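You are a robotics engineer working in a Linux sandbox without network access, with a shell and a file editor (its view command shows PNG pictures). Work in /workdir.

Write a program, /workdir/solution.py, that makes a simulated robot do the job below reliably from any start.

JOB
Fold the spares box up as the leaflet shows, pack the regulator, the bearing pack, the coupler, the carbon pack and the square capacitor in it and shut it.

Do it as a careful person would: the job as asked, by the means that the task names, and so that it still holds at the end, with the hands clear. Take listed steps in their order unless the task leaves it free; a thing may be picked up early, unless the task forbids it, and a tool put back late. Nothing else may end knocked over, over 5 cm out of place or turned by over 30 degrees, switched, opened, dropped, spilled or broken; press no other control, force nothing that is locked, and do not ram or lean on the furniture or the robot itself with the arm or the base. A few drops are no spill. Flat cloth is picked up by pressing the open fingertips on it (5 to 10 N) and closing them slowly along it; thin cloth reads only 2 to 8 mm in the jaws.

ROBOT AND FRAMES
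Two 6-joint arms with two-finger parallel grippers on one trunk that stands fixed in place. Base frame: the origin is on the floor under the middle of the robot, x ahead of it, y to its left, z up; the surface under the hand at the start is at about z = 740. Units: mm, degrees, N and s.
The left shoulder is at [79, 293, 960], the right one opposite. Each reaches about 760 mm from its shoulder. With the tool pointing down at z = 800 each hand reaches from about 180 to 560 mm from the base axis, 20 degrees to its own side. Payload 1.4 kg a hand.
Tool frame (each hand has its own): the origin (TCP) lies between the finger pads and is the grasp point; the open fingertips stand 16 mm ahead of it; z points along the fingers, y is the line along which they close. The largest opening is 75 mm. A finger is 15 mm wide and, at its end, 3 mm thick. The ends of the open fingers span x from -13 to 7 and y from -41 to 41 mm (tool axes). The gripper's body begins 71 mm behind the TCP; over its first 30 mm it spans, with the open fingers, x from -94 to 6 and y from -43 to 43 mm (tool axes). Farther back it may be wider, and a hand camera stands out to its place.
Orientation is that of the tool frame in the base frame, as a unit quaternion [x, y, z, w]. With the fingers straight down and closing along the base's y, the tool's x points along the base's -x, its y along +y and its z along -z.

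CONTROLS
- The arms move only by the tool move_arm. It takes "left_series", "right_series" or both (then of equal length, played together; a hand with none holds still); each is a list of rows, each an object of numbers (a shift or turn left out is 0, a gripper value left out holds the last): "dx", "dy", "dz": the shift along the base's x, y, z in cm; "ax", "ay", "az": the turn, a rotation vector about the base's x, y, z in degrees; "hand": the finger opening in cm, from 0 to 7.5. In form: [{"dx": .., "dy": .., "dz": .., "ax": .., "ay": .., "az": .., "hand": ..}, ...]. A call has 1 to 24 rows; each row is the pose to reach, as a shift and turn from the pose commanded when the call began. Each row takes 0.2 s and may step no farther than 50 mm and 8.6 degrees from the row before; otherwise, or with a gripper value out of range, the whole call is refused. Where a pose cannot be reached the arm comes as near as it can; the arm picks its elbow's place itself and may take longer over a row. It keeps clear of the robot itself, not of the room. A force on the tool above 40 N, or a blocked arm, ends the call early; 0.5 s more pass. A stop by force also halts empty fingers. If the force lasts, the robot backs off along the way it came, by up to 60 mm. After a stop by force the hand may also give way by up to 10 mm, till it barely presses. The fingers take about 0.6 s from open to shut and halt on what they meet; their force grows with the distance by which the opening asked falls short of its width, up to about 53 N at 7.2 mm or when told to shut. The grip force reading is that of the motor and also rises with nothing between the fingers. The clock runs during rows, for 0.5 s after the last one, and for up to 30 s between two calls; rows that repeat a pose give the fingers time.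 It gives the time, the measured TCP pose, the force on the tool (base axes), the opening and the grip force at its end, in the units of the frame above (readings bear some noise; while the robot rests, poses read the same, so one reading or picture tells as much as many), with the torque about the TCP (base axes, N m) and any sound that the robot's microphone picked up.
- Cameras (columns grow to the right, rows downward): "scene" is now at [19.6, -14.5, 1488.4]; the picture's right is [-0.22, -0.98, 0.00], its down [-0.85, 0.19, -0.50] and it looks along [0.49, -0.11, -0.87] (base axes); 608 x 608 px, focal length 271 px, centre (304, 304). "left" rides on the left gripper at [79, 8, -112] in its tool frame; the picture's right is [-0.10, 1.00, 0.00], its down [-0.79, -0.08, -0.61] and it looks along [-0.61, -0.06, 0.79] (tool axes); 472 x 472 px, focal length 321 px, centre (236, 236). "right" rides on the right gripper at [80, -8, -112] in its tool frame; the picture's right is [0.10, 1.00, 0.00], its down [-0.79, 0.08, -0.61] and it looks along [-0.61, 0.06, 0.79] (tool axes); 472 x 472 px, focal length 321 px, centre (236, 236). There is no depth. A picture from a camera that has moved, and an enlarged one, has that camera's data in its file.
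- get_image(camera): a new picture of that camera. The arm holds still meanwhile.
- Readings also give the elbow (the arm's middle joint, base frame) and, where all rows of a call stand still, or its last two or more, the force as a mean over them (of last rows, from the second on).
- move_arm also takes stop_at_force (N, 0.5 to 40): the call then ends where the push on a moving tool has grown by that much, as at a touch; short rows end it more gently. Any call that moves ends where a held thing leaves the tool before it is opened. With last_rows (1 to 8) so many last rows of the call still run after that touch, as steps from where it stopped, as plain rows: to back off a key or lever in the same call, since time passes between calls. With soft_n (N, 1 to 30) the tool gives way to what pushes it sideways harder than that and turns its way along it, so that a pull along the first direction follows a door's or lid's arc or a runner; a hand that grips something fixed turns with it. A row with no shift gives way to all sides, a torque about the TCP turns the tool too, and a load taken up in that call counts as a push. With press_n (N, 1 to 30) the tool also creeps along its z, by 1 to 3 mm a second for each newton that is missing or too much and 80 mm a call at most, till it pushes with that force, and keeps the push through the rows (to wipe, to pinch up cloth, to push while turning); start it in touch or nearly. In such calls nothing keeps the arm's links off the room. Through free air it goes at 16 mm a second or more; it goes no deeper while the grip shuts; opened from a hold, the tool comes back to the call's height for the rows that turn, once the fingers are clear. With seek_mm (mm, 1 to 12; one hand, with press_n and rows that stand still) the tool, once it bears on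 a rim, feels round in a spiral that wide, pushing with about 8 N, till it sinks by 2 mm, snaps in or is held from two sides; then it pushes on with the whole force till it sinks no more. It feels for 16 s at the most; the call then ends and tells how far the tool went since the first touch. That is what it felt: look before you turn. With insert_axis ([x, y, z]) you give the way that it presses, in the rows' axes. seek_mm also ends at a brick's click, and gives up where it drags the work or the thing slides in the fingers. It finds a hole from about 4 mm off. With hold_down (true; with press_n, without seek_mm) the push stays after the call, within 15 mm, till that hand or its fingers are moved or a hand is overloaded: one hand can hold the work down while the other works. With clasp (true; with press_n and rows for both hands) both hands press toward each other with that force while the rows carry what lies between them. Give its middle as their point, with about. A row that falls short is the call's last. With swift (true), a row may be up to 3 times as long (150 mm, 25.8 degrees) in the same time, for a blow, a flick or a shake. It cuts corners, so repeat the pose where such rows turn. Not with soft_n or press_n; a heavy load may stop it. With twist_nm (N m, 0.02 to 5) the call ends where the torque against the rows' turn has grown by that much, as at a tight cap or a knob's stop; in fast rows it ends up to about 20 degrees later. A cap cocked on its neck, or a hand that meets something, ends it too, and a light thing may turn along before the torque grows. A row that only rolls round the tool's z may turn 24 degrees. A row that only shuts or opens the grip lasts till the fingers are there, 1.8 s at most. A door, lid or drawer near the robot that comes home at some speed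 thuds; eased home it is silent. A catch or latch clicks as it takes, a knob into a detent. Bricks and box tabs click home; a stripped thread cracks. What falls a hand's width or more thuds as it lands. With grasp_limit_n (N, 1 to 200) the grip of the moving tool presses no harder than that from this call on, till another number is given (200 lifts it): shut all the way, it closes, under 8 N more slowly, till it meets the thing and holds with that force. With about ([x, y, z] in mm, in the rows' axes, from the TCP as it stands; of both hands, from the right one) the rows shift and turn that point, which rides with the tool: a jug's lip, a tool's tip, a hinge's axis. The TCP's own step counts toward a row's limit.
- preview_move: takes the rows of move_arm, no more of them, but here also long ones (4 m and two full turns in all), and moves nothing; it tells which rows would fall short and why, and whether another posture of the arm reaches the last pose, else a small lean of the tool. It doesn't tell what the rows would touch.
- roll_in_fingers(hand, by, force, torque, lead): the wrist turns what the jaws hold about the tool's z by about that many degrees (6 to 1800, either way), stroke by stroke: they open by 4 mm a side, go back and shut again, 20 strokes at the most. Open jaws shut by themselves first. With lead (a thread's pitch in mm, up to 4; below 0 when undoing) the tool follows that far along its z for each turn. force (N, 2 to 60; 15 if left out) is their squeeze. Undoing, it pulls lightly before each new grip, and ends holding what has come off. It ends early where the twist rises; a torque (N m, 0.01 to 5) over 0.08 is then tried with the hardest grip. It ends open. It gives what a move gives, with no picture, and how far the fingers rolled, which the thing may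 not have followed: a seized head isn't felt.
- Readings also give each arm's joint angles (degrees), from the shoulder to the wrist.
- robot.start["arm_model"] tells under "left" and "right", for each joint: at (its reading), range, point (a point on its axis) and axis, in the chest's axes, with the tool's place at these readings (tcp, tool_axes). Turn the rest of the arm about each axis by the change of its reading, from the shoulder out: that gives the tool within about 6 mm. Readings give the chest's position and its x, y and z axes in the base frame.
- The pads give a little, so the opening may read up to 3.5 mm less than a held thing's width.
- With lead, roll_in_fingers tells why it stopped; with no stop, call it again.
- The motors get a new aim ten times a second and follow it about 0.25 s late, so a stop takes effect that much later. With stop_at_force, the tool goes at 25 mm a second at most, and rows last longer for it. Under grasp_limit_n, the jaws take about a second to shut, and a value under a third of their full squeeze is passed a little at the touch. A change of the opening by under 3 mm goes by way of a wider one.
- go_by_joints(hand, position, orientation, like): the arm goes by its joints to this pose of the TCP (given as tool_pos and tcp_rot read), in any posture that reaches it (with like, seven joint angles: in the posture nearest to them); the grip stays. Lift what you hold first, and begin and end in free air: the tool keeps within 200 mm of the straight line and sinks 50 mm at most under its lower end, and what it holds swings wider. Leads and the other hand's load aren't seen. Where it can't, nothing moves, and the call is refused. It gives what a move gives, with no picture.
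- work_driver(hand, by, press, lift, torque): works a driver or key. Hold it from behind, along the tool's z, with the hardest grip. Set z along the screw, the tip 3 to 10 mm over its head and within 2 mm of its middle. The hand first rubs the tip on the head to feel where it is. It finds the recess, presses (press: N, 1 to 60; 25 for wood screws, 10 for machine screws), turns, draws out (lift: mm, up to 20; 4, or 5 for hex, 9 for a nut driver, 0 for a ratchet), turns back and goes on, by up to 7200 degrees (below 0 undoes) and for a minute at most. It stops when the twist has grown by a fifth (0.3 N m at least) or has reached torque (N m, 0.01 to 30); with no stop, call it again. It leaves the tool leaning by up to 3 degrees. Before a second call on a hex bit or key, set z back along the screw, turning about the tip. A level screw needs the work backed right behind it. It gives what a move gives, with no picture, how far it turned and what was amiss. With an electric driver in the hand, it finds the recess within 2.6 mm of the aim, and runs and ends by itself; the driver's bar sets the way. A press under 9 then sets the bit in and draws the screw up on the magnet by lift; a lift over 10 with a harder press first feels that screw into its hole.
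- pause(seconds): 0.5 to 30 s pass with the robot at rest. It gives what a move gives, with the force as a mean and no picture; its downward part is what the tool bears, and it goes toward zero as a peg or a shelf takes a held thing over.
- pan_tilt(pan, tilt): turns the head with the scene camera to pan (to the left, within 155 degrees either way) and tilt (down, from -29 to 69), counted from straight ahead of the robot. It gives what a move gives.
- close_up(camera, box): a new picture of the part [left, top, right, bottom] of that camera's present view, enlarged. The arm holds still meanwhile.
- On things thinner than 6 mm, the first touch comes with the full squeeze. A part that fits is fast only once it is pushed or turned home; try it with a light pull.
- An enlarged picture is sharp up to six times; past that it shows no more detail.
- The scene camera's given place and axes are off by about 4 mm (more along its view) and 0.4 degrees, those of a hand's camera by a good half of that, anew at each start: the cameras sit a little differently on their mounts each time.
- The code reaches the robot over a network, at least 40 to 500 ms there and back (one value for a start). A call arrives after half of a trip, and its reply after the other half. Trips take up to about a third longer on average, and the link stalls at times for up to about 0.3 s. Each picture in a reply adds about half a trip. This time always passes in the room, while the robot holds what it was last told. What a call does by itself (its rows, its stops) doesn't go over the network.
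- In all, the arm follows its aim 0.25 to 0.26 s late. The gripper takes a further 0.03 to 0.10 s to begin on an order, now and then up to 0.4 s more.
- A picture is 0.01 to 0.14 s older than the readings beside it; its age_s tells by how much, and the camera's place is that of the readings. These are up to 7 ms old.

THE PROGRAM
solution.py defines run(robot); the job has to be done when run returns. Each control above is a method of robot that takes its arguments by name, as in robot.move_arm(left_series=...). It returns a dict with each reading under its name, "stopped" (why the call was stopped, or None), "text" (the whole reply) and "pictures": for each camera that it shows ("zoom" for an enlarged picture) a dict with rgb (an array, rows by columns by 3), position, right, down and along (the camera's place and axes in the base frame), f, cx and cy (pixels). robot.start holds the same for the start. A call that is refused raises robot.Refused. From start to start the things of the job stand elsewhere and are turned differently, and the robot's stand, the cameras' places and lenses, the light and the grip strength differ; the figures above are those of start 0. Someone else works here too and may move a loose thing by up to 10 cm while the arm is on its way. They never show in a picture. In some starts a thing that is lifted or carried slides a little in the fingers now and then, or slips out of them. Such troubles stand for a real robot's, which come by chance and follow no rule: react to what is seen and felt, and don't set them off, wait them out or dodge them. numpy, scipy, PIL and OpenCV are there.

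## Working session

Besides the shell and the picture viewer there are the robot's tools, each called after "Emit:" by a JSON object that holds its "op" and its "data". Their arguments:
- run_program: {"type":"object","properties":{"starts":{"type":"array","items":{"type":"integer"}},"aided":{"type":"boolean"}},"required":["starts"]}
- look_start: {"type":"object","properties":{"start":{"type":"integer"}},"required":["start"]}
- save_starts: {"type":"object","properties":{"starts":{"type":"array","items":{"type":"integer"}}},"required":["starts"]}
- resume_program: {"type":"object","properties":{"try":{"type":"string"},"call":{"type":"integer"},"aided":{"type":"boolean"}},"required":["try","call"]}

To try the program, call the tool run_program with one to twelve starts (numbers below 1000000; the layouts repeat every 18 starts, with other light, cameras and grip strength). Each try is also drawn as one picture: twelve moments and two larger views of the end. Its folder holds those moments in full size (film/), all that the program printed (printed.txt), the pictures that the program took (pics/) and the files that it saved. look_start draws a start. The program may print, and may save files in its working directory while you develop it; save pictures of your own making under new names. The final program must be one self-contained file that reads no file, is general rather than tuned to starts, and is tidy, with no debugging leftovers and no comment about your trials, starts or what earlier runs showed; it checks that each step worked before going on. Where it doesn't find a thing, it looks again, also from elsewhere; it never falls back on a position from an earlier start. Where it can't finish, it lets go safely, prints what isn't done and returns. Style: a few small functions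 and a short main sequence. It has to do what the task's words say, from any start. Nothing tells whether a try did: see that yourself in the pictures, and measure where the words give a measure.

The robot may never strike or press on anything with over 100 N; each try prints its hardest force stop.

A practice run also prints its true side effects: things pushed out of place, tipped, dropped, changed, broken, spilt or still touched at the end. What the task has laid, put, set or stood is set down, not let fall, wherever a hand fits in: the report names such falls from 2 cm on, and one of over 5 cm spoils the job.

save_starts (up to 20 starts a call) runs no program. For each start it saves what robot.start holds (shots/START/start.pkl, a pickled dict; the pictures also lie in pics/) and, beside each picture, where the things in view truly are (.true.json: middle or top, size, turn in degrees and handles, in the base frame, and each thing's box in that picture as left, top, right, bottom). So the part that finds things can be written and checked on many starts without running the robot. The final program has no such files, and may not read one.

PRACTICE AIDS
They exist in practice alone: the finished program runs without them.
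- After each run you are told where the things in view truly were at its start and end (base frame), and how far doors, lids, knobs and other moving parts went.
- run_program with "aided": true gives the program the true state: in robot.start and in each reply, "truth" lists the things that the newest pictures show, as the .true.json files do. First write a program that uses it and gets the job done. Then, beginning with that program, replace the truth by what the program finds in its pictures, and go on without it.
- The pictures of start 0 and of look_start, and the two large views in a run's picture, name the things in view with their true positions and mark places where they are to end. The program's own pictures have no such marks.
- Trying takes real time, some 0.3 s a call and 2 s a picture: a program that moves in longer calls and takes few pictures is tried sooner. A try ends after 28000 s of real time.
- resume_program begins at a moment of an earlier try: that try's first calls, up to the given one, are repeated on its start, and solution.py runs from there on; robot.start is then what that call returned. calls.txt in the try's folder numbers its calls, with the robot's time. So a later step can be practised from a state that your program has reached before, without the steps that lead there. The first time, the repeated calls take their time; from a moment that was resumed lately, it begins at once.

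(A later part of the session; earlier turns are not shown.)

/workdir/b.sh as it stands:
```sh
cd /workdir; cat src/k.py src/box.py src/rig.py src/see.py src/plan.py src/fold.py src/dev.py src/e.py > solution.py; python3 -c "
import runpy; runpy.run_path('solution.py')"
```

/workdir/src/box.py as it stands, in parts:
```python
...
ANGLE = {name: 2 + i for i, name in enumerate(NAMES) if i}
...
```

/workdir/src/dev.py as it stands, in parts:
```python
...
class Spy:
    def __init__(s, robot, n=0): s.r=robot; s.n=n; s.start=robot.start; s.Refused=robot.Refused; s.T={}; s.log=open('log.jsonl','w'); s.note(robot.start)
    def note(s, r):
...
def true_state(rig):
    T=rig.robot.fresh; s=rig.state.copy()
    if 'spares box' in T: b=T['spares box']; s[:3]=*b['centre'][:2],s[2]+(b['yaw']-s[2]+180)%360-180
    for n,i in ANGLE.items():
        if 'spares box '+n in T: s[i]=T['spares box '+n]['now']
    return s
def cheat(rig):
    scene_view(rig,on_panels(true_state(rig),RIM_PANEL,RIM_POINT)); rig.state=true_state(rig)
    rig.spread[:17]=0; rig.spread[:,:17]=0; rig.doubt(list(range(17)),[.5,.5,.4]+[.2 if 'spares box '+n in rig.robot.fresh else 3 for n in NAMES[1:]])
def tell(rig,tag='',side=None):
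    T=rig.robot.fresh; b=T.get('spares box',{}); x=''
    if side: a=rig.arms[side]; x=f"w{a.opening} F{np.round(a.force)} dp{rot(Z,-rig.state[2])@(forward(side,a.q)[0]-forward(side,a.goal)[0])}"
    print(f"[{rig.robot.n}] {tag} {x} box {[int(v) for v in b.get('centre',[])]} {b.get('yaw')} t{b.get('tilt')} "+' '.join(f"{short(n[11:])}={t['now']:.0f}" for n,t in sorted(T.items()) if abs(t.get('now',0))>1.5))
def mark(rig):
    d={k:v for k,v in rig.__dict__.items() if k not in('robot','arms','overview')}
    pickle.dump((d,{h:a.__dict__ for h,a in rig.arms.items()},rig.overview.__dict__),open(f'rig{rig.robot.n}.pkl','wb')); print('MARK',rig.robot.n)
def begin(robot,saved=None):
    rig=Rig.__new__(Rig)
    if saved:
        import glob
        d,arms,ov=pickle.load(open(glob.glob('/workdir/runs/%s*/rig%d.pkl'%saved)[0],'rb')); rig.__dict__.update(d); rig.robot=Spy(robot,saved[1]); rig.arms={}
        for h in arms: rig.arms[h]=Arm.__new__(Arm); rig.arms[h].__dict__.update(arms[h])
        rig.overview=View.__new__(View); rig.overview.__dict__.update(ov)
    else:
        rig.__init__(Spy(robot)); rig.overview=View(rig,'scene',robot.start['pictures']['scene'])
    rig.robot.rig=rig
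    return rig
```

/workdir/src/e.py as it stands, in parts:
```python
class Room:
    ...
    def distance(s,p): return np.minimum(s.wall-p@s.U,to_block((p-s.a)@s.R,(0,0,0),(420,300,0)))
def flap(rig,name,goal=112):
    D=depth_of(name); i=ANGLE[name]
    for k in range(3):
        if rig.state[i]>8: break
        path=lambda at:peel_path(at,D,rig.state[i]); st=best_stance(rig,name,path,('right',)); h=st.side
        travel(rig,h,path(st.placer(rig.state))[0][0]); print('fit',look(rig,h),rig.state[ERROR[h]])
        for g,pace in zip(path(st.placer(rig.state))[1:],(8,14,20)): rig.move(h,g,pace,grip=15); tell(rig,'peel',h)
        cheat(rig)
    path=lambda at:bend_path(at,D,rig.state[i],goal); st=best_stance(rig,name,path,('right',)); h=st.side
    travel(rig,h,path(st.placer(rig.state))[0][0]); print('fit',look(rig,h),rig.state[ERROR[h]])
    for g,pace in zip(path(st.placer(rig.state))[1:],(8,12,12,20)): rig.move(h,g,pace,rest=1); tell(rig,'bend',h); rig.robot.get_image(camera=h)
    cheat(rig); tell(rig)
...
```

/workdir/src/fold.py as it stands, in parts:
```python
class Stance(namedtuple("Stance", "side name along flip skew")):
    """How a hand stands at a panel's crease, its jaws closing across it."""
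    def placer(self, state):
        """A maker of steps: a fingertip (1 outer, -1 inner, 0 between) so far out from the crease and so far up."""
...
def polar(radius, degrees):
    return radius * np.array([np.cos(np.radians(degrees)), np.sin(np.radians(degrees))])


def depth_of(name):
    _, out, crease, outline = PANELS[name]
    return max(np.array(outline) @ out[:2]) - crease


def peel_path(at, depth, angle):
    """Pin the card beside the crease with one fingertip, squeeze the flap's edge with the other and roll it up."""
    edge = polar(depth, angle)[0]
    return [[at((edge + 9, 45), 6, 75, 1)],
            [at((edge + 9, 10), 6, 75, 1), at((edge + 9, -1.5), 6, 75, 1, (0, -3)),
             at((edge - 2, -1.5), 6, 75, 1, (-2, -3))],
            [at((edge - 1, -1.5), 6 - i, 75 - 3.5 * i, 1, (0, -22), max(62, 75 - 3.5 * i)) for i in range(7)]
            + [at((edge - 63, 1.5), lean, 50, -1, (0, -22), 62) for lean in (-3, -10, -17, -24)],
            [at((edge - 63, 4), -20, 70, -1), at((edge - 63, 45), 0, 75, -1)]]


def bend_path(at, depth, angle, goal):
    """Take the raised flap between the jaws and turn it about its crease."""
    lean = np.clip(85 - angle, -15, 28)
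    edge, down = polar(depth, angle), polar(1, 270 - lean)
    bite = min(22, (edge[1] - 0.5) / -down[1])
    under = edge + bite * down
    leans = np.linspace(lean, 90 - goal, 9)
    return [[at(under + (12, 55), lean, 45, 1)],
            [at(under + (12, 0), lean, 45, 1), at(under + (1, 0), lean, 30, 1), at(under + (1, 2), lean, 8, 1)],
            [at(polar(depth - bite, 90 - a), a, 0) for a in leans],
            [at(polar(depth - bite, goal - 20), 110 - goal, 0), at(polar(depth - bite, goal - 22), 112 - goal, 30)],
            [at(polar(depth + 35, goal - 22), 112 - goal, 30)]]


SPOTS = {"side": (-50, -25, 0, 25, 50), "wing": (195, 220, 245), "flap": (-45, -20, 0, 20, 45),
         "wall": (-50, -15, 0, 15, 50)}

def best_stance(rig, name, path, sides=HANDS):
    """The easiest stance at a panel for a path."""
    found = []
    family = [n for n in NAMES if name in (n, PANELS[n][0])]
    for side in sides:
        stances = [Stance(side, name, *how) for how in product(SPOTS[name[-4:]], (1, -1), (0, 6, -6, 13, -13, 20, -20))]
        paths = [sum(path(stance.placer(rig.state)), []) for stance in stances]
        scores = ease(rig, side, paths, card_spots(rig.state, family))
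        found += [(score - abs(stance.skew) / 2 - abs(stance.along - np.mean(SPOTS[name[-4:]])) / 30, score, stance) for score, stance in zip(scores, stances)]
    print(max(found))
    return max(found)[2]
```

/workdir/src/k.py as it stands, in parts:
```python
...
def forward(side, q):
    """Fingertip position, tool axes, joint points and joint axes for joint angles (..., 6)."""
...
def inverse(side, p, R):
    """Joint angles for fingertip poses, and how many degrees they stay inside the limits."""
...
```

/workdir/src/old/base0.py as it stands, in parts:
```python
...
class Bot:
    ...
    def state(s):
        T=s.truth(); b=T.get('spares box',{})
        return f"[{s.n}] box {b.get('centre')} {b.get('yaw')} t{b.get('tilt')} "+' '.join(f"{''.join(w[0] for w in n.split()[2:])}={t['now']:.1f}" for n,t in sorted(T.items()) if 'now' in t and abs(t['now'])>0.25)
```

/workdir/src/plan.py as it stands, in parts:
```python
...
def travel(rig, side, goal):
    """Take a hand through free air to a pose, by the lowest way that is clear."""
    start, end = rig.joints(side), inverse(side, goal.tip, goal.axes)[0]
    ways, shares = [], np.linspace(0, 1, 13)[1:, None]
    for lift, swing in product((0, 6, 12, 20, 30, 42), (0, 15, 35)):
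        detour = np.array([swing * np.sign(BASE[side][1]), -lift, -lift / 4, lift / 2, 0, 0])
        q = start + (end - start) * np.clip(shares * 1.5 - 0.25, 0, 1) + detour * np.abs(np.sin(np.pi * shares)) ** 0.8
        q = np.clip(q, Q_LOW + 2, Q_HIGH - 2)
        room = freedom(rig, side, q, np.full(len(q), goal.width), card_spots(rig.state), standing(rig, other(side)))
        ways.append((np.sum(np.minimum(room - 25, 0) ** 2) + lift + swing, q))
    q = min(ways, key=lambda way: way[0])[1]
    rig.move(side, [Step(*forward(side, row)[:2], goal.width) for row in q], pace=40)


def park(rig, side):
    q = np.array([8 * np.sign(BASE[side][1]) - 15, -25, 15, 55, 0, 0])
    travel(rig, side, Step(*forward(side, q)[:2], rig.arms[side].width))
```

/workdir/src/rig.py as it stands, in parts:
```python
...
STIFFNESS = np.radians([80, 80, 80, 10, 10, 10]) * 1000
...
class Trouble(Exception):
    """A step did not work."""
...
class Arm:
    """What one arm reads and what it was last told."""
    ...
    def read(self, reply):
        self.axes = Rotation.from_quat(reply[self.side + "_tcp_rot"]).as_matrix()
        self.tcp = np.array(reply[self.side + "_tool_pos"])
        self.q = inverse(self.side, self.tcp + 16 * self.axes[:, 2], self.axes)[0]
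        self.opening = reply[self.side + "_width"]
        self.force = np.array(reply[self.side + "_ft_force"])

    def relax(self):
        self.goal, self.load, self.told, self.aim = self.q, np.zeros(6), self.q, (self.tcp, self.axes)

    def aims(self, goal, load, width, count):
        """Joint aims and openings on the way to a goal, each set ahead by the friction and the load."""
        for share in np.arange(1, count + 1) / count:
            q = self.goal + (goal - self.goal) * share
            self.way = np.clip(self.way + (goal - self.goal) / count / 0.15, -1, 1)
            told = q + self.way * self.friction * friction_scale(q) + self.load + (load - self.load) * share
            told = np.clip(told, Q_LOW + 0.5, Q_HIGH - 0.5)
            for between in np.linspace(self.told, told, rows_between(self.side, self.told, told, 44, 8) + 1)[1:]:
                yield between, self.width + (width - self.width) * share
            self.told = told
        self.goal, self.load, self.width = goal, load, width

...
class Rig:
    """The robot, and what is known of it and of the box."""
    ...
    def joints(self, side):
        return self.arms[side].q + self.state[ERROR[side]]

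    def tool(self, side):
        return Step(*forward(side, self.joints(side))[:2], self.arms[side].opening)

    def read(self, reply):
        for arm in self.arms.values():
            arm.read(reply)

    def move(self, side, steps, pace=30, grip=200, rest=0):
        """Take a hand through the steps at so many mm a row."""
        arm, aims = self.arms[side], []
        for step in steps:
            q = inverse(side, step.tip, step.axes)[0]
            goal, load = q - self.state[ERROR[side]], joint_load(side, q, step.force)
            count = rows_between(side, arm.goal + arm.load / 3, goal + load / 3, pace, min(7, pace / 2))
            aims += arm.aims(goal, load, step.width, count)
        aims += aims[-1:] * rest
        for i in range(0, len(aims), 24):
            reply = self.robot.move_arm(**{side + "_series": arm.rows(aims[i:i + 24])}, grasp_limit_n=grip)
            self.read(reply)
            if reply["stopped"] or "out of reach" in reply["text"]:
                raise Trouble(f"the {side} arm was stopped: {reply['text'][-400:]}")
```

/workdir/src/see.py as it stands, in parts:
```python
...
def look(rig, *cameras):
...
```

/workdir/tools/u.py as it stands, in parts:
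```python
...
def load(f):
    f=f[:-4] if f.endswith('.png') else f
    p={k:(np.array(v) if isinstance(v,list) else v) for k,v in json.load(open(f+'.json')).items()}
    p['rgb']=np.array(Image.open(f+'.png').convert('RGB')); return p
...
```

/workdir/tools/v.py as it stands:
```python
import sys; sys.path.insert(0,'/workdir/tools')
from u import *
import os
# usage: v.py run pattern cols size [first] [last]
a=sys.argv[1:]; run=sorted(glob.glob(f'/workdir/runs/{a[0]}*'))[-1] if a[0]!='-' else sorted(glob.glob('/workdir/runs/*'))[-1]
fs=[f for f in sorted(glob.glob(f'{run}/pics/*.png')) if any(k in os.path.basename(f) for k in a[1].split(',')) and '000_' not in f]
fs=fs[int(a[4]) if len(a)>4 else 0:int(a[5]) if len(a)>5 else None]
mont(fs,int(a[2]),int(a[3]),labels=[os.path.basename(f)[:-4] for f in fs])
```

Emit:
{"op": "run_program", "data": {"starts": [12], "aided": true}}

```text
start 12: the program ran to its end; ended at 80 s after 37 calls; force stops 0; side effects: spares box left side is still touched; picture: runs/017_start12/film.png
truly, at the start (base frame, mm): spares box middle [421.0, -156.0, 741.0], turned 153.0 degrees; regulator middle [669.0, -109.0, 756.0], turned -48.0 degrees; spares box inside top [420.0, -157.0, 743.0], turned 153.0 degrees; bearing pack middle [592.0, 174.0, 749.0], turned 11.0 degrees; coupler middle [712.0, -67.0, 750.0], turned 134.0 degrees; carbon pack middle [556.0, 54.0, 750.0], turned 9.0 degrees; square capacitor middle [629.0, 18.0, 757.0], turned -178.0 degrees; spares box back wall middle [373.0, -250.0, 741.0], turned to -0.0 degrees (shut 90.0, open 0.0); spares box left back ear middle [476.0, -302.0, 741.0], turned to 0.0 degrees (shut 90.0, open 0.0); spares box lid middle [327.0, -339.0, 741.0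], turned to 0.0 degrees (shut 90.0, open 0.0); spares box right back ear middle [270.0, -197.0, 741.0], turned to 0.0 degrees (shut 90.0, open 0.0); spares box left side middle [524.0, -209.0, 741.0], turned to 0.0 degrees (shut 90.0, open 0.0); spares box right side middle [318.0, -103.0, 741.0], turned to 0.0 degrees (shut 90.0, open 0.0); spares box left lid wing middle [419.0, -390.0, 741.0], turned to 0.0 degrees (shut 90.0, open 0.0); spares box right lid wing middle [232.0, -294.0, 741.0], turned to 0.0 degrees (shut 90.0, open 0.0); spares box front wall middle [469.0, -62.0, 741.0], turned to -0.0 degrees (shut 90.0, open 0.0)
truly, at the end (base frame, mm): spares box middle [419.0, -153.0, 741.0], turned 153.0 degrees; regulator middle [669.0, -109.0, 756.0], turned -48.0 degrees; spares box inside top [418.0, -154.0, 743.0], turned 153.0 degrees; bearing pack middle [592.0, 174.0, 749.0], turned 11.0 degrees; coupler middle [712.0, -67.0, 750.0], turned 134.0 degrees; carbon pack middle [556.0, 54.0, 750.0], turned 9.0 degrees; square capacitor middle [629.0, 18.0, 757.0], turned -178.0 degrees; spares box left side middle [522.0, -205.0, 745.0], turned to 7.6 degrees (shut 90.0, open 0.0); spares box left back ear middle [474.0, -299.0, 745.0], turned to 0.4 degrees (shut 90.0, open 0.0); spares box left front ear middle [570.0, -109.0, 745.0], turned to 0.2 degrees (shut 90.0, open 0.0); spares box back wall middle [371.0, -247.0, 741.0], turned to 0.0 degrees (shut 90.0, open 0.0); spares box front wall middle [466.0, -58.0, 742.0], turned to 0.3 degrees (shut 90.0, open 0.0); spares box left lid wing middle [419.0, -387.0, 742.0], turned to 0.3 degrees (shut 90.0, open 0.0); spares box wall top middle [478.0, -34.0, 742.0], turned to -0.0 degrees (shut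 90.0, open 0.0); spares box inner wall middle [491.0, -10.0, 742.0], turned to -0.0 degrees (shut 90.0, open 0.0); leaflet middle [619.0, -464.0, 873.0], turned -150.0 degrees
truly, parts that move: spares box back wall turns from 90 (shut) to 0 (open) degrees: -0 at the start, -0 to 0.4 on the way, 0 at the end; spares box left back ear turns from 90 (shut) to 0 (open) degrees: 0 at the start, 0 to 0.4 on the way, 0.4 at the end; spares box lid turns from 90 (shut) to 0 (open) degrees: 0 at the start, -0.2 to 0 on the way, -0 at the end; spares box right back ear turns from 90 (shut) to 0 (open) degrees: 0 at the start, 0 to 0.1 on the way, 0.1 at the end; spares box left side turns from 90 (shut) to 0 (open) degrees: 0 at the start, 0 to 30.9 on the way, 7.6 at the end; spares box right side turns from 90 (shut) to 0 (open) degrees: 0 at the start, 0 to 108.9 on the way, 56.4 at the end; spares box left lid wing turns from 90 (shut) to 0 (open) degrees: 0 at the start, 0 to 0.3 on the way, 0.3 at the end; spares box right lid wing turns from 90 (shut) to 0 (open) degrees: 0 at the start, 0 to 0.1 on the way, 0.1 at the end
(np.float64(20.0), np.float64(20.0), Stance(side='right', name='right side', along=0, flip=1, skew=0))
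fit 67 [ 0.5 -0.3 -0.1 -0.1  0.1 -0.7]
[7] peel w74.9 F[-9. -3.  4.] dp[7.9 6.  0. ] box [421, -156, 741] 153.0 t0 
[8] peel w49.7 F[-6. -2. 24.] dp[-3.8  5.6 -2.3] box [419, -154, 741] 153.0 t0 rs=7
[9] peel w74.9 F[ 7.  5. -2.] dp[ 6.5  2.5 -1.6] box [419, -154, 741] 153.0 t0 rs=7
(np.float64(20.0), np.float64(20.0), Stance(side='right', name='right side', along=0, flip=1, skew=0))
fit 54 [ 0.6 -0.3  0.  -0.1  0.2 -0.8]
[13] peel w74.9 F[-10.  -3.   8.] dp[ 7.8  5.8 -0.1] box [419, -154, 741] 153.0 t0 rs=7
[14] peel w52.0 F[-6.  1. 22.] dp[ 2.5  6.1 -1. ] box [419, -154, 741] 153.0 t0 rs=39
[15] peel w73.1 F[ 7.  5. -2.] dp[ 5.1  2.  -1.9] box [419, -154, 741] 153.0 t0 rs=16
(np.float64(19.166666666666668), np.float64(20.0), Stance(side='right', name='right side', along=-25, flip=1, skew=0))
fit 109 [ 0.5 -0.4  0.6 -0.3 -0.2 -0.7]
[19] bend w9.4 F[ 1. -1.  7.] dp[-9.3  4.   8.7] box [426, -160, 741] 152.0 t0 rs=26
[21] bend w2.1 F[-10.  -4.   4.] dp[-6.4  4.7  5.6] box [430, -159, 742] 153.0 t0 rs=109
[23] bend w29.9 F[ 8.  6. -4.] dp[ 3.7  3.6 -3.6] box [429, -159, 741] 152.0 t0 rs=57
[25] bend w29.9 F[ 2.  0. -5.] dp[ 0.6  0.  -0.7] box [431, -160, 742] 152.0 t0 rs=57
[27]   box [431, -160, 742] 152.0 t0 rs=57
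(np.float64(18.333333333333332), np.float64(20.0), Stance(side='right', name='left side', along=50, flip=-1, skew=0))
fit 81 [ 0.2 -0.9  0.9 -1.4 -0.3 -1. ]
[30] peel w74.9 F[12. -2.  1.] dp[-5.3  1.8  2.3] box [431, -160, 742] 152.0 t0 
[31] peel w52.5 F[ 4. -3. 18.] dp[ 0.9  2.8 -3.5] box [431, -160, 741] 152.0 t0 ls=31 rs=56
[32] peel w72.8 F[-14.  -1.   2.] dp[-6.  -1.6 -0.5] box [430, -158, 741] 152.0 t0 ls=10
(np.float64(-22.594423815218562), np.float64(-12.594423815218562), Stance(side='right', name='left side', along=0, flip=1, skew=20))
fit 120 [ 0.1 -1.   1.1 -1.8 -0.3 -1.4]
the right arm was stopped:  0.0
right_joint angles: [-5.4, 81.2, 0.0, 33.2, 84.7, 60.4, 114.5]
right_elbow: [339.8, -327.0, 1000.1]
right joints allow a turn about the tool's z of: [0.0, -10.0]
chest position: [-0.1, 0.1, 960.1]
chest axes: [[1.0, 0.0, 0.0], [0.0, 1.0, 0.0], [0.0, 0.0, 1.0]]
head pan, tilt: [-18.0, 63.5]
stopped in row 12 (right hand): the held thing left the tool; the commanded pose is now the measured one
```

```bash
cd /workdir; cat > tools/j.py <<'E'
import sys,glob,json
for f in('k','box','rig'): exec(open(f'src/{f}.py').read())
np.set_printoptions(precision=1,suppress=True,linewidth=200)
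run=sorted(glob.glob(f'runs/{sys.argv[1]}*'))[-1]; h=sys.argv[2]; prev=None
for d in map(json.loads,open(run+'/log.jsonl')):
    if 'left_tool_pos' not in d: continue
    a=Arm(h,d); A={k:np.array(v) for k,v in d['arms'][h].items()}
    if int(sys.argv[3])<=d['n']<=int(sys.argv[4]): print(d['n'],d['clock'],'q',a.q.round(),'way',A['way'],'told-q',A['told']-a.q,'load',A['load'],'dp',forward(h,a.q)[0]-forward(h,A['goal'])[0])
E
python3 tools/j.py 017 right 0 30; ls runs/017*/pics/*.png | tr '\n' ' ' | sed 's/runs.017_start12.pics.//g'; python3 tools/v.py 017 right,zoom,scene 5 390 1 16
```

```text
1 3.2 q [10. 22. -5. 72.  0.  9.] way [0. 0. 0. 0. 0. 0.] told-q [ 0.   0.1 -0.1  0.1 -0.   0. ] load [0. 0. 0. 0. 0. 0.] dp [ 0.1 -0.2  0. ]
2 6.4 q [-23. -26.  15.  55.   1.  -0.] way [-1.  -1.   1.  -1.   0.1 -1. ] told-q [-0.2 -0.5  0.9 -1.1 -0.6 -0.8] load [0. 0. 0. 0. 0. 0.] dp [-3.1 -2.4  2. ]
5 12.3 q [ 43.  29.  20.  39.   6. -21.] way [ 1.  1.  1. -1.  1. -1.] told-q [ 0.3  1.3  0.1 -0.5  1.1 -0.8] load [0. 0. 0. 0. 0. 0.] dp [-3.2 -1.8 -3.2]
7 15.8 q [ 40.  37.  21.  33.   4. -21.] way [-1.   1.  -1.   1.   0.1 -1. ] told-q [-0.8  1.7 -0.9 -2.5  3.  -1.5] load [-0.4  0.5  0.1 -1.6  1.3 -0.4] dp [-9.8 -1.8  0. ]
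8 19.5 q [ 29.  48.   1.  56. -18. -35.] way [-1.  1. -1.  1. -1. -1.] told-q [ -0.5   5.8   1.  -11.4   1.2  -3.9] load [  0.    4.8   1.8 -12.    4.5  -2.3] dp [ 0.9 -6.7 -2.3]
9 21.3 q [ 40.  32.  17.  42.  -1. -23.] way [ 1. -1.  1. -1.  1.  1.] told-q [ 0.1 -1.5  0.8 -1.7  2.2  1.6] load [0. 0. 0. 0. 0. 0.] dp [-6.9  0.7 -1.6]
11 25.1 q [ 42.  30.  20.  39.   5. -19.] way [ 1. -1.  1. -1.  1.  1.] told-q [ 0.5 -1.6  0.4 -0.7  1.2  0.8] load [0. 0. 0. 0. 0. 0.] dp [-3.  -2.2 -3.9]
13 28.7 q [ 41.  37.  21.  32.   4. -21.] way [-1.   1.  -1.   1.  -0.2 -1. ] told-q [-0.7  2.  -1.2 -2.   2.9 -1.6] load [-0.4  0.6  0.1 -1.6  1.3 -0.4] dp [-9.6 -1.6 -0.1]
14 32.5 q [ 29.  49.   1.  57. -19. -35.] way [-1.  1. -1.  1. -1. -1.] told-q [ -0.8   5.7   1.  -12.3   2.5  -3.3] load [  0.    4.8   1.8 -12.    4.6  -2.3] dp [-5.  -4.3 -1. ]
15 34.2 q [ 40.  32.  17.  42.  -2. -22.] way [ 1. -1.  1. -1.  1.  1.] told-q [ 0.4 -1.6  1.  -1.6  2.4  1.8] load [0. 0. 0. 0. 0. 0.] dp [-5.4  0.6 -1.9]
17 38.0 q [56. 31. 19. 37. 27. -7.] way [ 1. -1.  1. -1.  1.  1.] told-q [ 0.2 -1.6  0.6 -0.8  1.2  1.2] load [0. 0. 0. 0. 0. 0.] dp [-2.6 -1.4 -3.6]
19 42.1 q [56. 39. 21. 27. 32. -7.] way [1.  1.  1.  0.5 1.  1. ] told-q [ 0.3  2.   0.6  0.2 -2.7  1.2] load [0. 0. 0. 0. 0. 0.] dp [ 6.5 -7.8  8.7]
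21 47.3 q [ 28.  51. -12.  64. -16. -35.] way [-1.  1. -1.  1. -1. -1.] told-q [-0.2  2.5 -1.   0.4 -3.2 -1.3] load [0. 0. 0. 0. 0. 0.] dp [ 3.5 -7.1  5.6]
23 49.9 q [ 38.  39.   8.  44.  -0. -23.] way [ 1. -1.  1. -1.  1.  1.] told-q [ 0.3 -1.8  0.5 -1.1  1.4  0.9] load [0. 0. 0. 0. 0. 0.] dp [-4.9 -1.5 -3.6]
25 51.8 q [ 38.  34.   3.  53.   0. -23.] way [ 1. -1. -1.  1.  1.  1.] told-q [ 0.3 -1.7 -1.   1.1  1.   0.8] load [0. 0. 0. 0. 0. 0.] dp [-0.5  0.2 -0.7]
28 56.0 q [  8.  60. -36.  71.  -3. -53.] way [-1.  1. -1.  1. -1. -1.] told-q [ 0.2  1.7 -1.   1.  -1.  -0.7] load [0. 0. 0. 0. 0. 0.] dp [-0.2 -4.6 -1. ]
30 59.6 q [  9.  61. -26.  60.  -3. -52.] way [ 1. -1.  1. -1. -1.  1.] told-q [ 1.2  0.1  1.1  1.4 -3.1  1.6] load [ 0.4  1.1  0.8  1.5 -1.7  0.4] dp [ 3.8 -4.1  2.3]
000_left.png 000_right.png 000_scene.png 004_zoom.png 005_scene.png 008_right.png 013_zoom.png 016_right.png 021_zoom.png 024_right.png 026_right.png 029_right.png 031_right.png 033_right.png 034_zoom.png 037_right.png 043_zoom.png 047_right.png 
```

View /workdir/view/a.png

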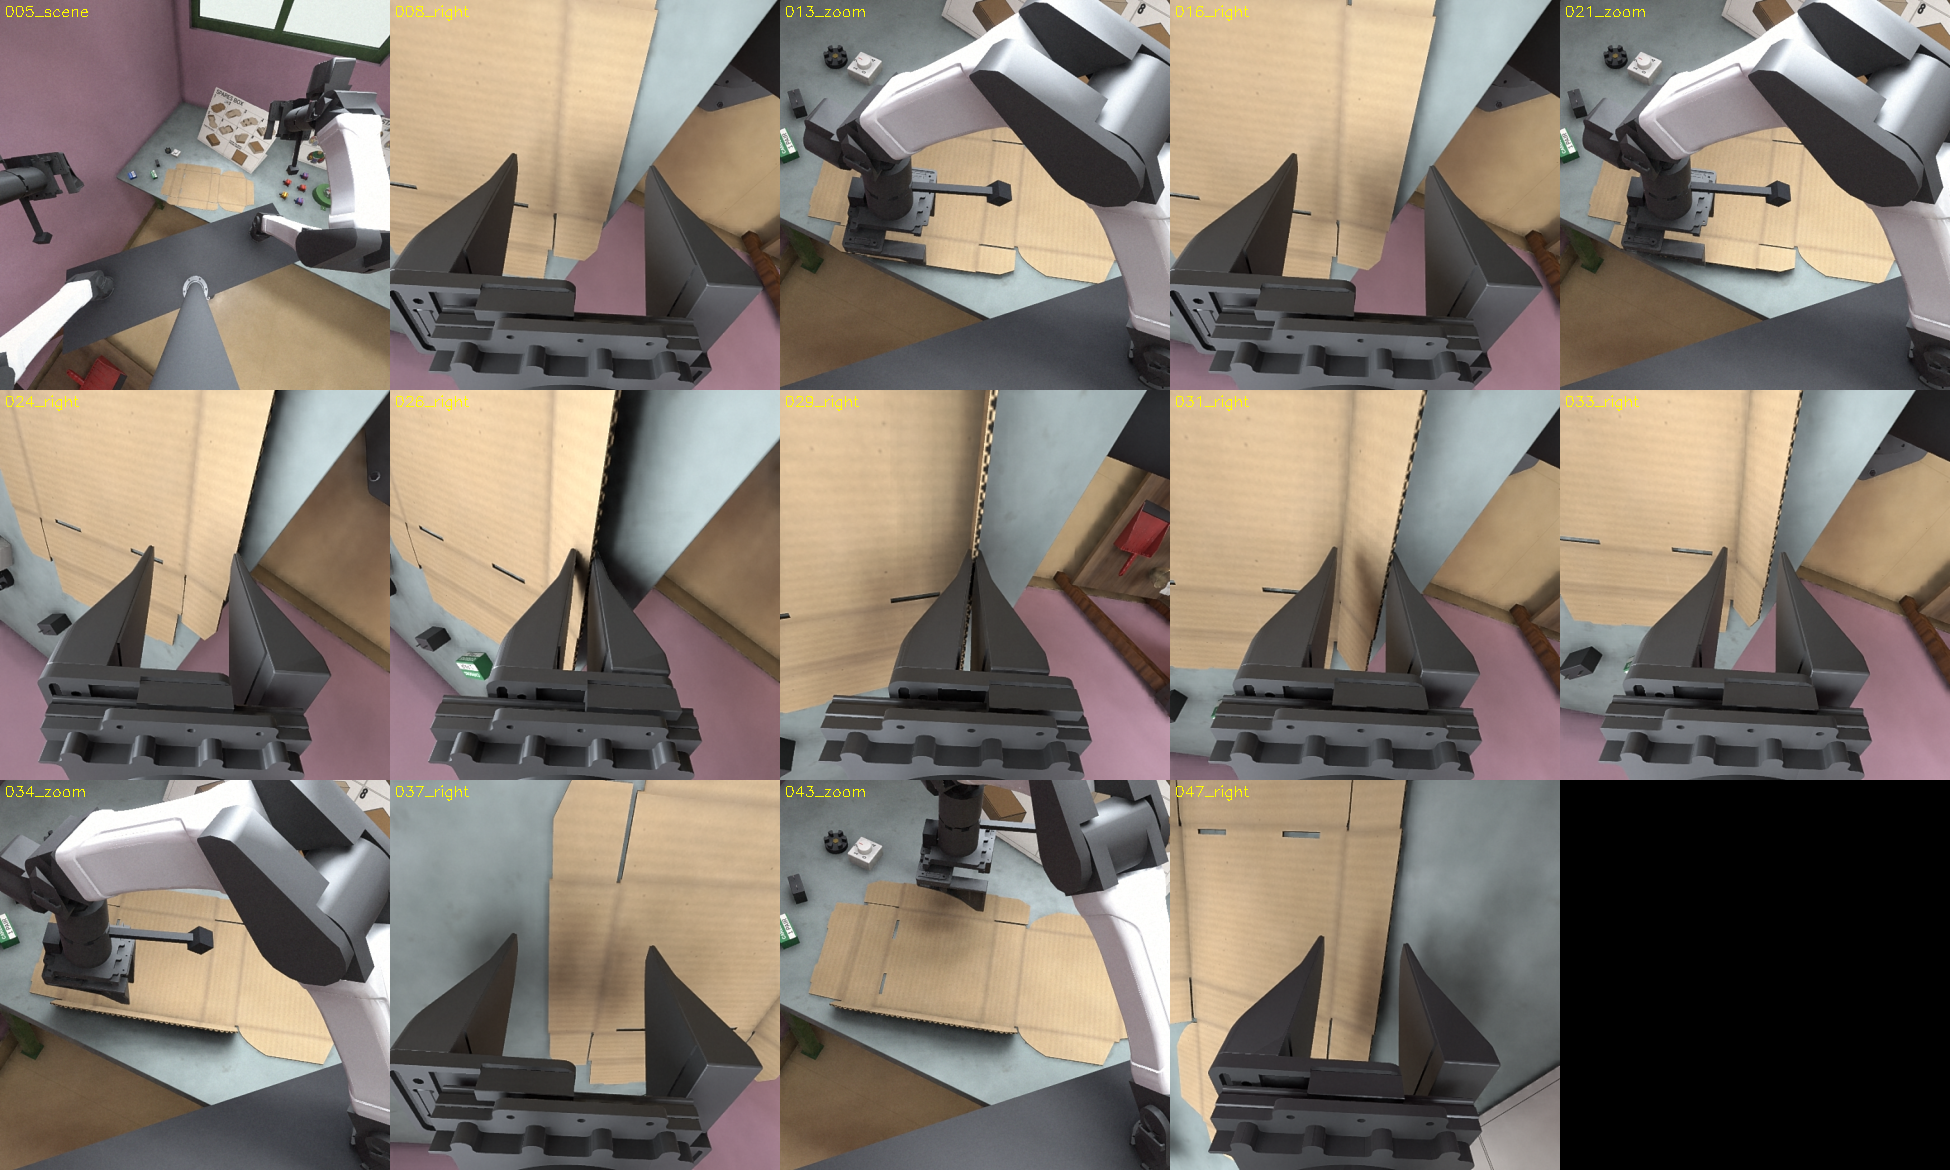

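```bash
cd /workdir; python3 - <<'E'
import re
s=open('src/rig.py').read()
s=s.replace('''            self.way = np.clip(self.way + (goal - self.goal) / count / 0.15, -1, 1)
''','''            self.way, self.expected = np.clip(self.way + (q - self.expected) / 0.15, -1, 1), q
''')
s=s.replace('''        self.q = inverse(''','''        self.q = self.expected = inverse(''')
s=s.replace('''            if reply["stopped"] or "out of reach" in reply["text"]:
                raise Trouble(f"the {side} arm was stopped: {reply['text'][-400:]}")
''','''            if reply["stopped"] and "left the tool" in reply["text"]:
                for each in self.arms.values():
                    each.relax()
                print("LEFT TOOL")
                return False
            if reply["stopped"] or "out of reach" in reply["text"]:
                raise Trouble(f"the {side} arm was stopped: {reply['text'][-200:]}")
        return True

    def guide(self, side, step, within=np.eye(3), most=9, tries=3, near=1.5, pace=10, grip=200):
        """Bring the fingertips to a step against a load, along the directions given, by pushing harder or less."""
        for _ in range(tries):
            self.move(side, [step], pace, grip)
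            q = self.joints(side)
            tip, _, points, axes = forward(side, q)
            levers = np.cross(axes, tip - points) @ np.transpose(within)
            miss = within @ (step.tip - tip)
            push = within @ step.force
            wanted = push + np.linalg.solve(levers.T @ (levers / np.degrees(STIFFNESS)[:, None]), miss)
            wanted *= min(1, most / (np.linalg.norm(wanted) + 1e-9))
            step = step._replace(force=step.force + (wanted - push) @ within)
            if np.linalg.norm(miss) < near:
                break
        return step.force
''')
open('src/rig.py','w').write(s)
s=open('src/dev.py').read()
s=s.replace("('robot','arms','overview')","('robot','arms','overview','room')").replace("; print('MARK',rig.robot.n)","")
s=s.replace("open(f'rig{rig.robot.n}.pkl','wb'))","rig.robot.marks); rig.robot.marks.flush()").replace("pickle.dump((d,","pickle.dump((rig.robot.n,d,").replace("s.log=open('log.jsonl','w');","s.log=open('log.jsonl','w'); s.marks=open('marks.pkl','wb');")
s=s.replace("d,arms,ov=pickle.load(open(glob.glob('/workdir/runs/%s*/rig%d.pkl'%saved)[0],'rb'));","""f=open(glob.glob('/workdir/runs/%s*/marks.pkl'%saved[0])[0],'rb'); M={}
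        try:
            while 1: m=pickle.load(f); M[m[0]]=m[1:]
        except EOFError: pass
        d,arms,ov=M[saved[1]];""")
s+='''_move=Rig.move
def _m(s,*a,**k):
    mark(s); r=_move(s,*a,**k); mark(s); return r
Rig.move=_m
'''
open('src/dev.py','w').write(s)
s=open('src/plan.py').read()
s=s.replace("ways, shares = [], np.linspace(0, 1, 13)[1:, None]","ways, shares = [], np.r_[1:12, 11.6, 11.9, 12][:, None] / 12")
s=s.replace("q = start + (end - start) * np.clip(shares * 1.5 - 0.25, 0, 1) + detour * np.abs(np.sin(np.pi * shares)) ** 0.8","q = start + (end - start) * (1 - np.cos(np.pi * shares)) / 2 + detour * np.sin(np.pi * shares)")
open('src/plan.py','w').write(s)
s=open('src/e.py').read()
s=s[:s.index('def flap')]
open('src/dev.py','a').write(s)
open('src/e.py','w').write('''
def peel(rig,name,sides=('right',)):
    D=depth_of(name); i=ANGLE[name]
    for k in range(3):
        if rig.state[i]>9: break
        path=lambda at:peel_path(at,D,rig.state[i]); st=best_stance(rig,name,path,sides); h=st.side
        travel(rig,h,path(st.placer(rig.state))[0][0]); look(rig,h)
        _,land,roll,leave=path(st.placer(rig.state))
        rig.move(h,land[:2],8); out=land[0].axes[:,1]*[1,1,0]
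        f=rig.guide(h,land[2],np.array([out]),near=2); tell(rig,f'slid {f}',h)
        shift=(rig.tool(h).tip-land[2].tip)*[1,1,0]
        rig.move(h,[s._replace(tip=s.tip+shift) for s in roll],14,grip=15); tell(rig,'peel',h)
        rig.move(h,leave,20); cheat(rig); tell(rig)
def run(robot):
    rig=begin(robot); rig.room=Room(625,(615,-35),(690,380))
    try:
        rig.state=true_state(rig)
        park(rig,'left'); cheat(rig); name='right side'; D=48.3; i=ANGLE[name]
        peel(rig,name)
        path=lambda at:bend_path(at,D,rig.state[i],90); st=Stance('right',name,0,1,0); h='right'
        travel(rig,h,path(st.placer(rig.state))[0][0]); look(rig,h); at=st.placer(rig.state); P=path(at)
        rig.move(h,P[1],8,rest=1); rig.move(h,P[2],12); tell(rig,'bend',h); r=36; now=90
        for goal,wait in((90,0),(90,15),(90,0),(110,0),(110,15),(130,0),(150,0),(150,10)):
            rig.move(h,[at(polar(r,a),90-a,0) for a in np.linspace(now,goal,6)],12)
            if wait: rig.robot.pause(seconds=wait)
            tell(rig,f'goal {goal} {wait}',h); now=goal-15 if goal<140 else goal-30
            rig.move(h,[at(polar(r,a),90-a,0) for a in np.linspace(goal,now,3)]+[at(polar(r,now),90-now,70,-1)],12,rest=2); tell(rig,'   free')
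    except Trouble as e: print(e)
''')
E
sh b.sh
```

```text
(no output)
```

Emit:
{"op": "run_program", "data": {"starts": [12], "aided": true}}

```text
start 12: the program ran to its end; ended at 124 s after 34 calls; force stops 0; side effects: none; picture: runs/018_start12/film.png
truly, at the start (base frame, mm): spares box middle [421.0, -156.0, 741.0], turned 153.0 degrees; regulator middle [669.0, -109.0, 756.0], turned -48.0 degrees; spares box inside top [420.0, -157.0, 743.0], turned 153.0 degrees; bearing pack middle [592.0, 174.0, 749.0], turned 11.0 degrees; coupler middle [712.0, -67.0, 750.0], turned 134.0 degrees; carbon pack middle [556.0, 54.0, 750.0], turned 9.0 degrees; square capacitor middle [629.0, 18.0, 757.0], turned -178.0 degrees; spares box back wall middle [373.0, -250.0, 741.0], turned to -0.0 degrees (shut 90.0, open 0.0); spares box left back ear middle [476.0, -302.0, 741.0], turned to 0.0 degrees (shut 90.0, open 0.0); spares box lid middle [327.0, -339.0, 741.0], turned to 0.0 degrees (shut 90.0, open 0.0); spares box right back ear middle [270.0, -197.0, 741.0], turned to 0.0 degrees (shut 90.0, open 0.0); spares box left side middle [524.0, -209.0, 741.0], turned to 0.0 degrees (shut 90.0, open 0.0); spares box right side middle [318.0, -103.0, 741.0], turned to 0.0 degrees (shut 90.0, open 0.0); spares box left lid wing middle [419.0, -390.0, 741.0], turned to 0.0 degrees (shut 90.0, open 0.0); spares box right lid wing middle [232.0, -294.0, 741.0], turned to 0.0 degrees (shut 90.0, open 0.0); spares box front wall middle [469.0, -62.0, 741.0], turned to -0.0 degrees (shut 90.0, open 0.0)
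truly, at the end (base frame, mm): spares box middle [480.0, -127.0, 741.0], turned 152.0 degrees; regulator middle [715.0, -117.0, 756.0], turned -33.0 degrees; spares box inside top [479.0, -129.0, 743.0], turned 152.0 degrees; bearing pack middle [592.0, 174.0, 749.0], turned 11.0 degrees; coupler middle [722.0, -62.0, 751.0], turned 141.0 degrees; carbon pack middle [594.0, 85.0, 750.0], turned -2.0 degrees; square capacitor middle [647.0, 33.0, 757.0], turned 154.0 degrees; spares box right back ear middle [332.0, -168.0, 754.0], turned to 0.1 degrees (shut 90.0, open 0.0); spares box right side middle [381.0, -75.0, 754.0], turned to 31.5 degrees (shut 90.0, open 0.0); spares box back wall middle [430.0, -221.0, 742.0], turned to 0.0 degrees (shut 90.0, open 0.0); spares box right lid wing middle [288.0, -263.0, 742.0], turned to 0.1 degrees (shut 90.0, open 0.0); spares box right front ear middle [431.0, 20.0, 754.0], turned to -0.0 degrees (shut 90.0, open 0.0); spares box lid middle [383.0, -310.0, 742.0], turned to -0.0 degrees (shut 90.0, open 0.0); spares box front wall middle [529.0, -34.0, 742.0], turned to 0.0 degrees (shut 90.0, open 0.0); spares box wall top middle [542.0, -10.0, 742.0], turned to 0.1 degrees (shut 90.0, open 0.0); spares box inner wall middle [555.0, 14.0, 742.0], turned to 0.0 degrees (shut 90.0, open 0.0)
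truly, parts that move: spares box back wall turns from 90 (shut) to 0 (open) degrees: -0 at the start, -0 to 0.2 on the way, 0 at the end; spares box left back ear turns from 90 (shut) to 0 (open) degrees: 0 at the start, 0 to 0 on the way, 0 at the end; spares box lid turns from 90 (shut) to 0 (open) degrees: 0 at the start, -0.1 to 0 on the way, -0 at the end; spares box right back ear turns from 90 (shut) to 0 (open) degrees: 0 at the start, 0 to 0.1 on the way, 0.1 at the end; spares box left side turns from 90 (shut) to 0 (open) degrees: 0 at the start, 0 to 1.3 on the way, 0.6 at the end; spares box right side turns from 90 (shut) to 0 (open) degrees: 0 at the start, 0 to 73 on the way, 31.5 at the end; spares box left lid wing turns from 90 (shut) to 0 (open) degrees: 0 at the start, 0 to 0 on the way, 0 at the end; spares box right lid wing turns from 90 (shut) to 0 (open) degrees: 0 at the start, 0 to 0.1 on the way, 0.1 at the end
(np.float64(20.0), np.float64(20.0), Stance(side='right', name='right side', along=0, flip=1, skew=0))
[8] slid [ 5.6 -2.8 -3. ] w74.9 F[-10.  -0.   8.] dp[6.3 4.9 0.6] box [421, -156, 741] 153.0 t0 
[9] peel w57.2 F[-8. -1. 24.] dp[-3.9  1.4 -0.6] box [419, -155, 741] 153.0 t0 rs=32
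[11]   box [419, -155, 741] 153.0 t0 rs=10
[15] bend w2.9 F[-8. -5.  2.] dp[-7.4  2.5  2.6] box [443, -164, 742] 152.0 t0 rs=71
[16] goal 90 0 w2.6 F[-7. -6.  4.] dp[-4.7  1.4  4.5] box [440, -162, 741] 153.0 t0 rs=73
[17]    free  box [441, -162, 742] 153.0 t0 rs=38
[19] goal 90 15 w0.0 F[-7. -4.  3.] dp[-3.5 -0.8  0.8] box [441, -162, 742] 153.0 t0 rs=38
[20]    free  box [439, -161, 741] 153.0 t0 rs=33
[21] goal 90 0 w0.0 F[-6. -5.  2.] dp[-2.9 -0.9 -0. ] box [439, -161, 742] 153.0 t0 rs=33
[22]    free  box [439, -161, 741] 154.0 t0 rs=32
[23] goal 110 0 w0.0 F[-9. -3.  1.] dp[-3.6 -0.8 -1.4] box [439, -160, 741] 154.0 t0 rs=32
[24]    free  box [439, -160, 741] 154.0 t0 rs=32
[26] goal 110 15 w0.0 F[-9. -3.  3.] dp[-2.3 -0.4 -1.1] box [439, -160, 741] 154.0 t0 rs=32
[27]    free  box [439, -160, 741] 154.0 t0 rs=32
[28] goal 130 0 w0.0 F[-13.  -3.   2.] dp[-2.9  0.2 -2.7] box [439, -160, 741] 154.0 t0 rs=32
[29]    free  box [439, -160, 741] 154.0 t0 rs=32
[30] goal 150 0 w0.0 F[ 2.  1. 18.] dp[-61.4 -86.6 -17.8] box [479, -141, 741] 150.0 t0 rs=32
[31]    free  box [475, -142, 741] 150.0 t0 rs=32
[33] goal 150 10 w0.0 F[-1. -1. 19.] dp[-62.7 -89.2 -18. ] box [522, -119, 741] 147.0 t0 rs=32
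[34]    free  box [480, -127, 741] 152.0 t0 rs=32
```

```bash
cd /workdir; python3 - <<'E'
s=open('src/fold.py').read()
a=s.index('def peel_path'); b=s.index('SPOTS =')
s=s[:a]+'''def peel_path(at, depth, angle):
    """Pin the card beside the crease with one fingertip, squeeze the flap's edge with the other and roll it up."""
    edge = polar(depth, angle)[0] + 4
    leans = np.linspace(-4, -24 if angle < 4 else -38, 5)
    return [[at((edge, 45), 5, 70, 1)],
            [at((edge, 12), 5, 70, 1), at((edge, -1.5), 5, 70, 1, (0, -3))],
            [at((edge, -1.5), 5 - 0.7 * i, 70 - 3.5 * i, 1, (0, -22), max(62, 70 - 3.5 * i)) for i in range(7)]
            + [at((edge - 62, 1.5), lean, 48, -1, (0, -22), 62) for lean in leans],
            [at((edge - 62, 4), leans[-1], 72, -1), at((edge - 62, 50), -10, 75, -1)]]


def bend_path(at, depth, angle, goal):
    """Take the raised flap between the jaws and turn it about its crease."""
    lean = np.clip(85 - angle, -15, 28)
    edge, down = polar(depth, angle), polar(1, 270 - lean)
    bite = min(20, (edge[1] - 0.5) / -down[1])
    under = edge + bite * down
    leans = np.linspace(lean, 90 - goal, 9)
    return [[at(under + (12, 55), lean, 45, 1)],
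            [at(under + (12, 0), lean, 45, 1), at(under + (3, 0), lean, 30, 1), at(under + (3, 1), lean, 10, 1)],
            [at(polar(depth - bite, 90 - a), a, 0) for a in leans],
            [at(polar(depth - bite, goal - 20), 110 - goal, 0),
             at(polar(depth - bite, goal - 20), 110 - goal, 45, -1)],
            [at(polar(depth + 25, goal - 30), 120 - goal, 45, -1)]]


'''+s[b:]
s=s.replace("    print(max(found))\n","    print(round(max(found)[1]), *max(found)[2])\n")
open('src/fold.py','w').write(s)
open('src/e0.py','w').write('''
def peel(rig,name,sides=('right',)):
    D=depth_of(name); i=ANGLE[name]
    for k in range(4):
        if rig.state[i]>16: break
        path=lambda at:peel_path(at,D,rig.state[i]); st=best_stance(rig,name,path,sides); h=st.side
        travel(rig,h,path(st.placer(rig.state))[0][0]); look(rig,h)
        _,land,roll,leave=path(st.placer(rig.state))
        rig.move(h,land,6); tell(rig,f'land',h)
        shift=(rig.tool(h).tip-land[-1].tip)*[1,1,0]
        rig.move(h,[s._replace(tip=s.tip+shift) for s in roll],14,grip=15); tell(rig,'peel',h)
        rig.move(h,leave,20); cheat(rig); tell(rig)
def bend(rig,name,goal,wait=0,sides=('right',)):
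    D=depth_of(name); i=ANGLE[name]
    path=lambda at:bend_path(at,D,rig.state[i],goal); st=best_stance(rig,name,path,sides); h=st.side
    travel(rig,h,path(st.placer(rig.state))[0][0]); look(rig,h); P=path(st.placer(rig.state))
    rig.move(h,P[1],8,rest=1); rig.move(h,P[2],12)
    if wait: rig.robot.pause(seconds=wait)
    tell(rig,f'goal {goal} {wait}',h); rig.move(h,P[3],14,rest=1); rig.move(h,P[4]); cheat(rig); tell(rig,'  free')
''')
open('src/e.py','w').write('''
def run(robot):
    rig=begin(robot); rig.room=Room(625,(615,-35),(690,380))
    try:
        rig.state=true_state(rig)
        park(rig,'left'); cheat(rig); name='right side'
        peel(rig,name)
        for goal,wait in((90,0),(90,0),(90,20),(110,0),(130,0),(130,20)): bend(rig,name,goal,wait)
    except Trouble as e: print(e)
''')
E
sed -i 's#src/dev.py src/e.py#src/dev.py src/e0.py src/e.py#' b.sh; sh b.sh
```

```text
(no output)
```

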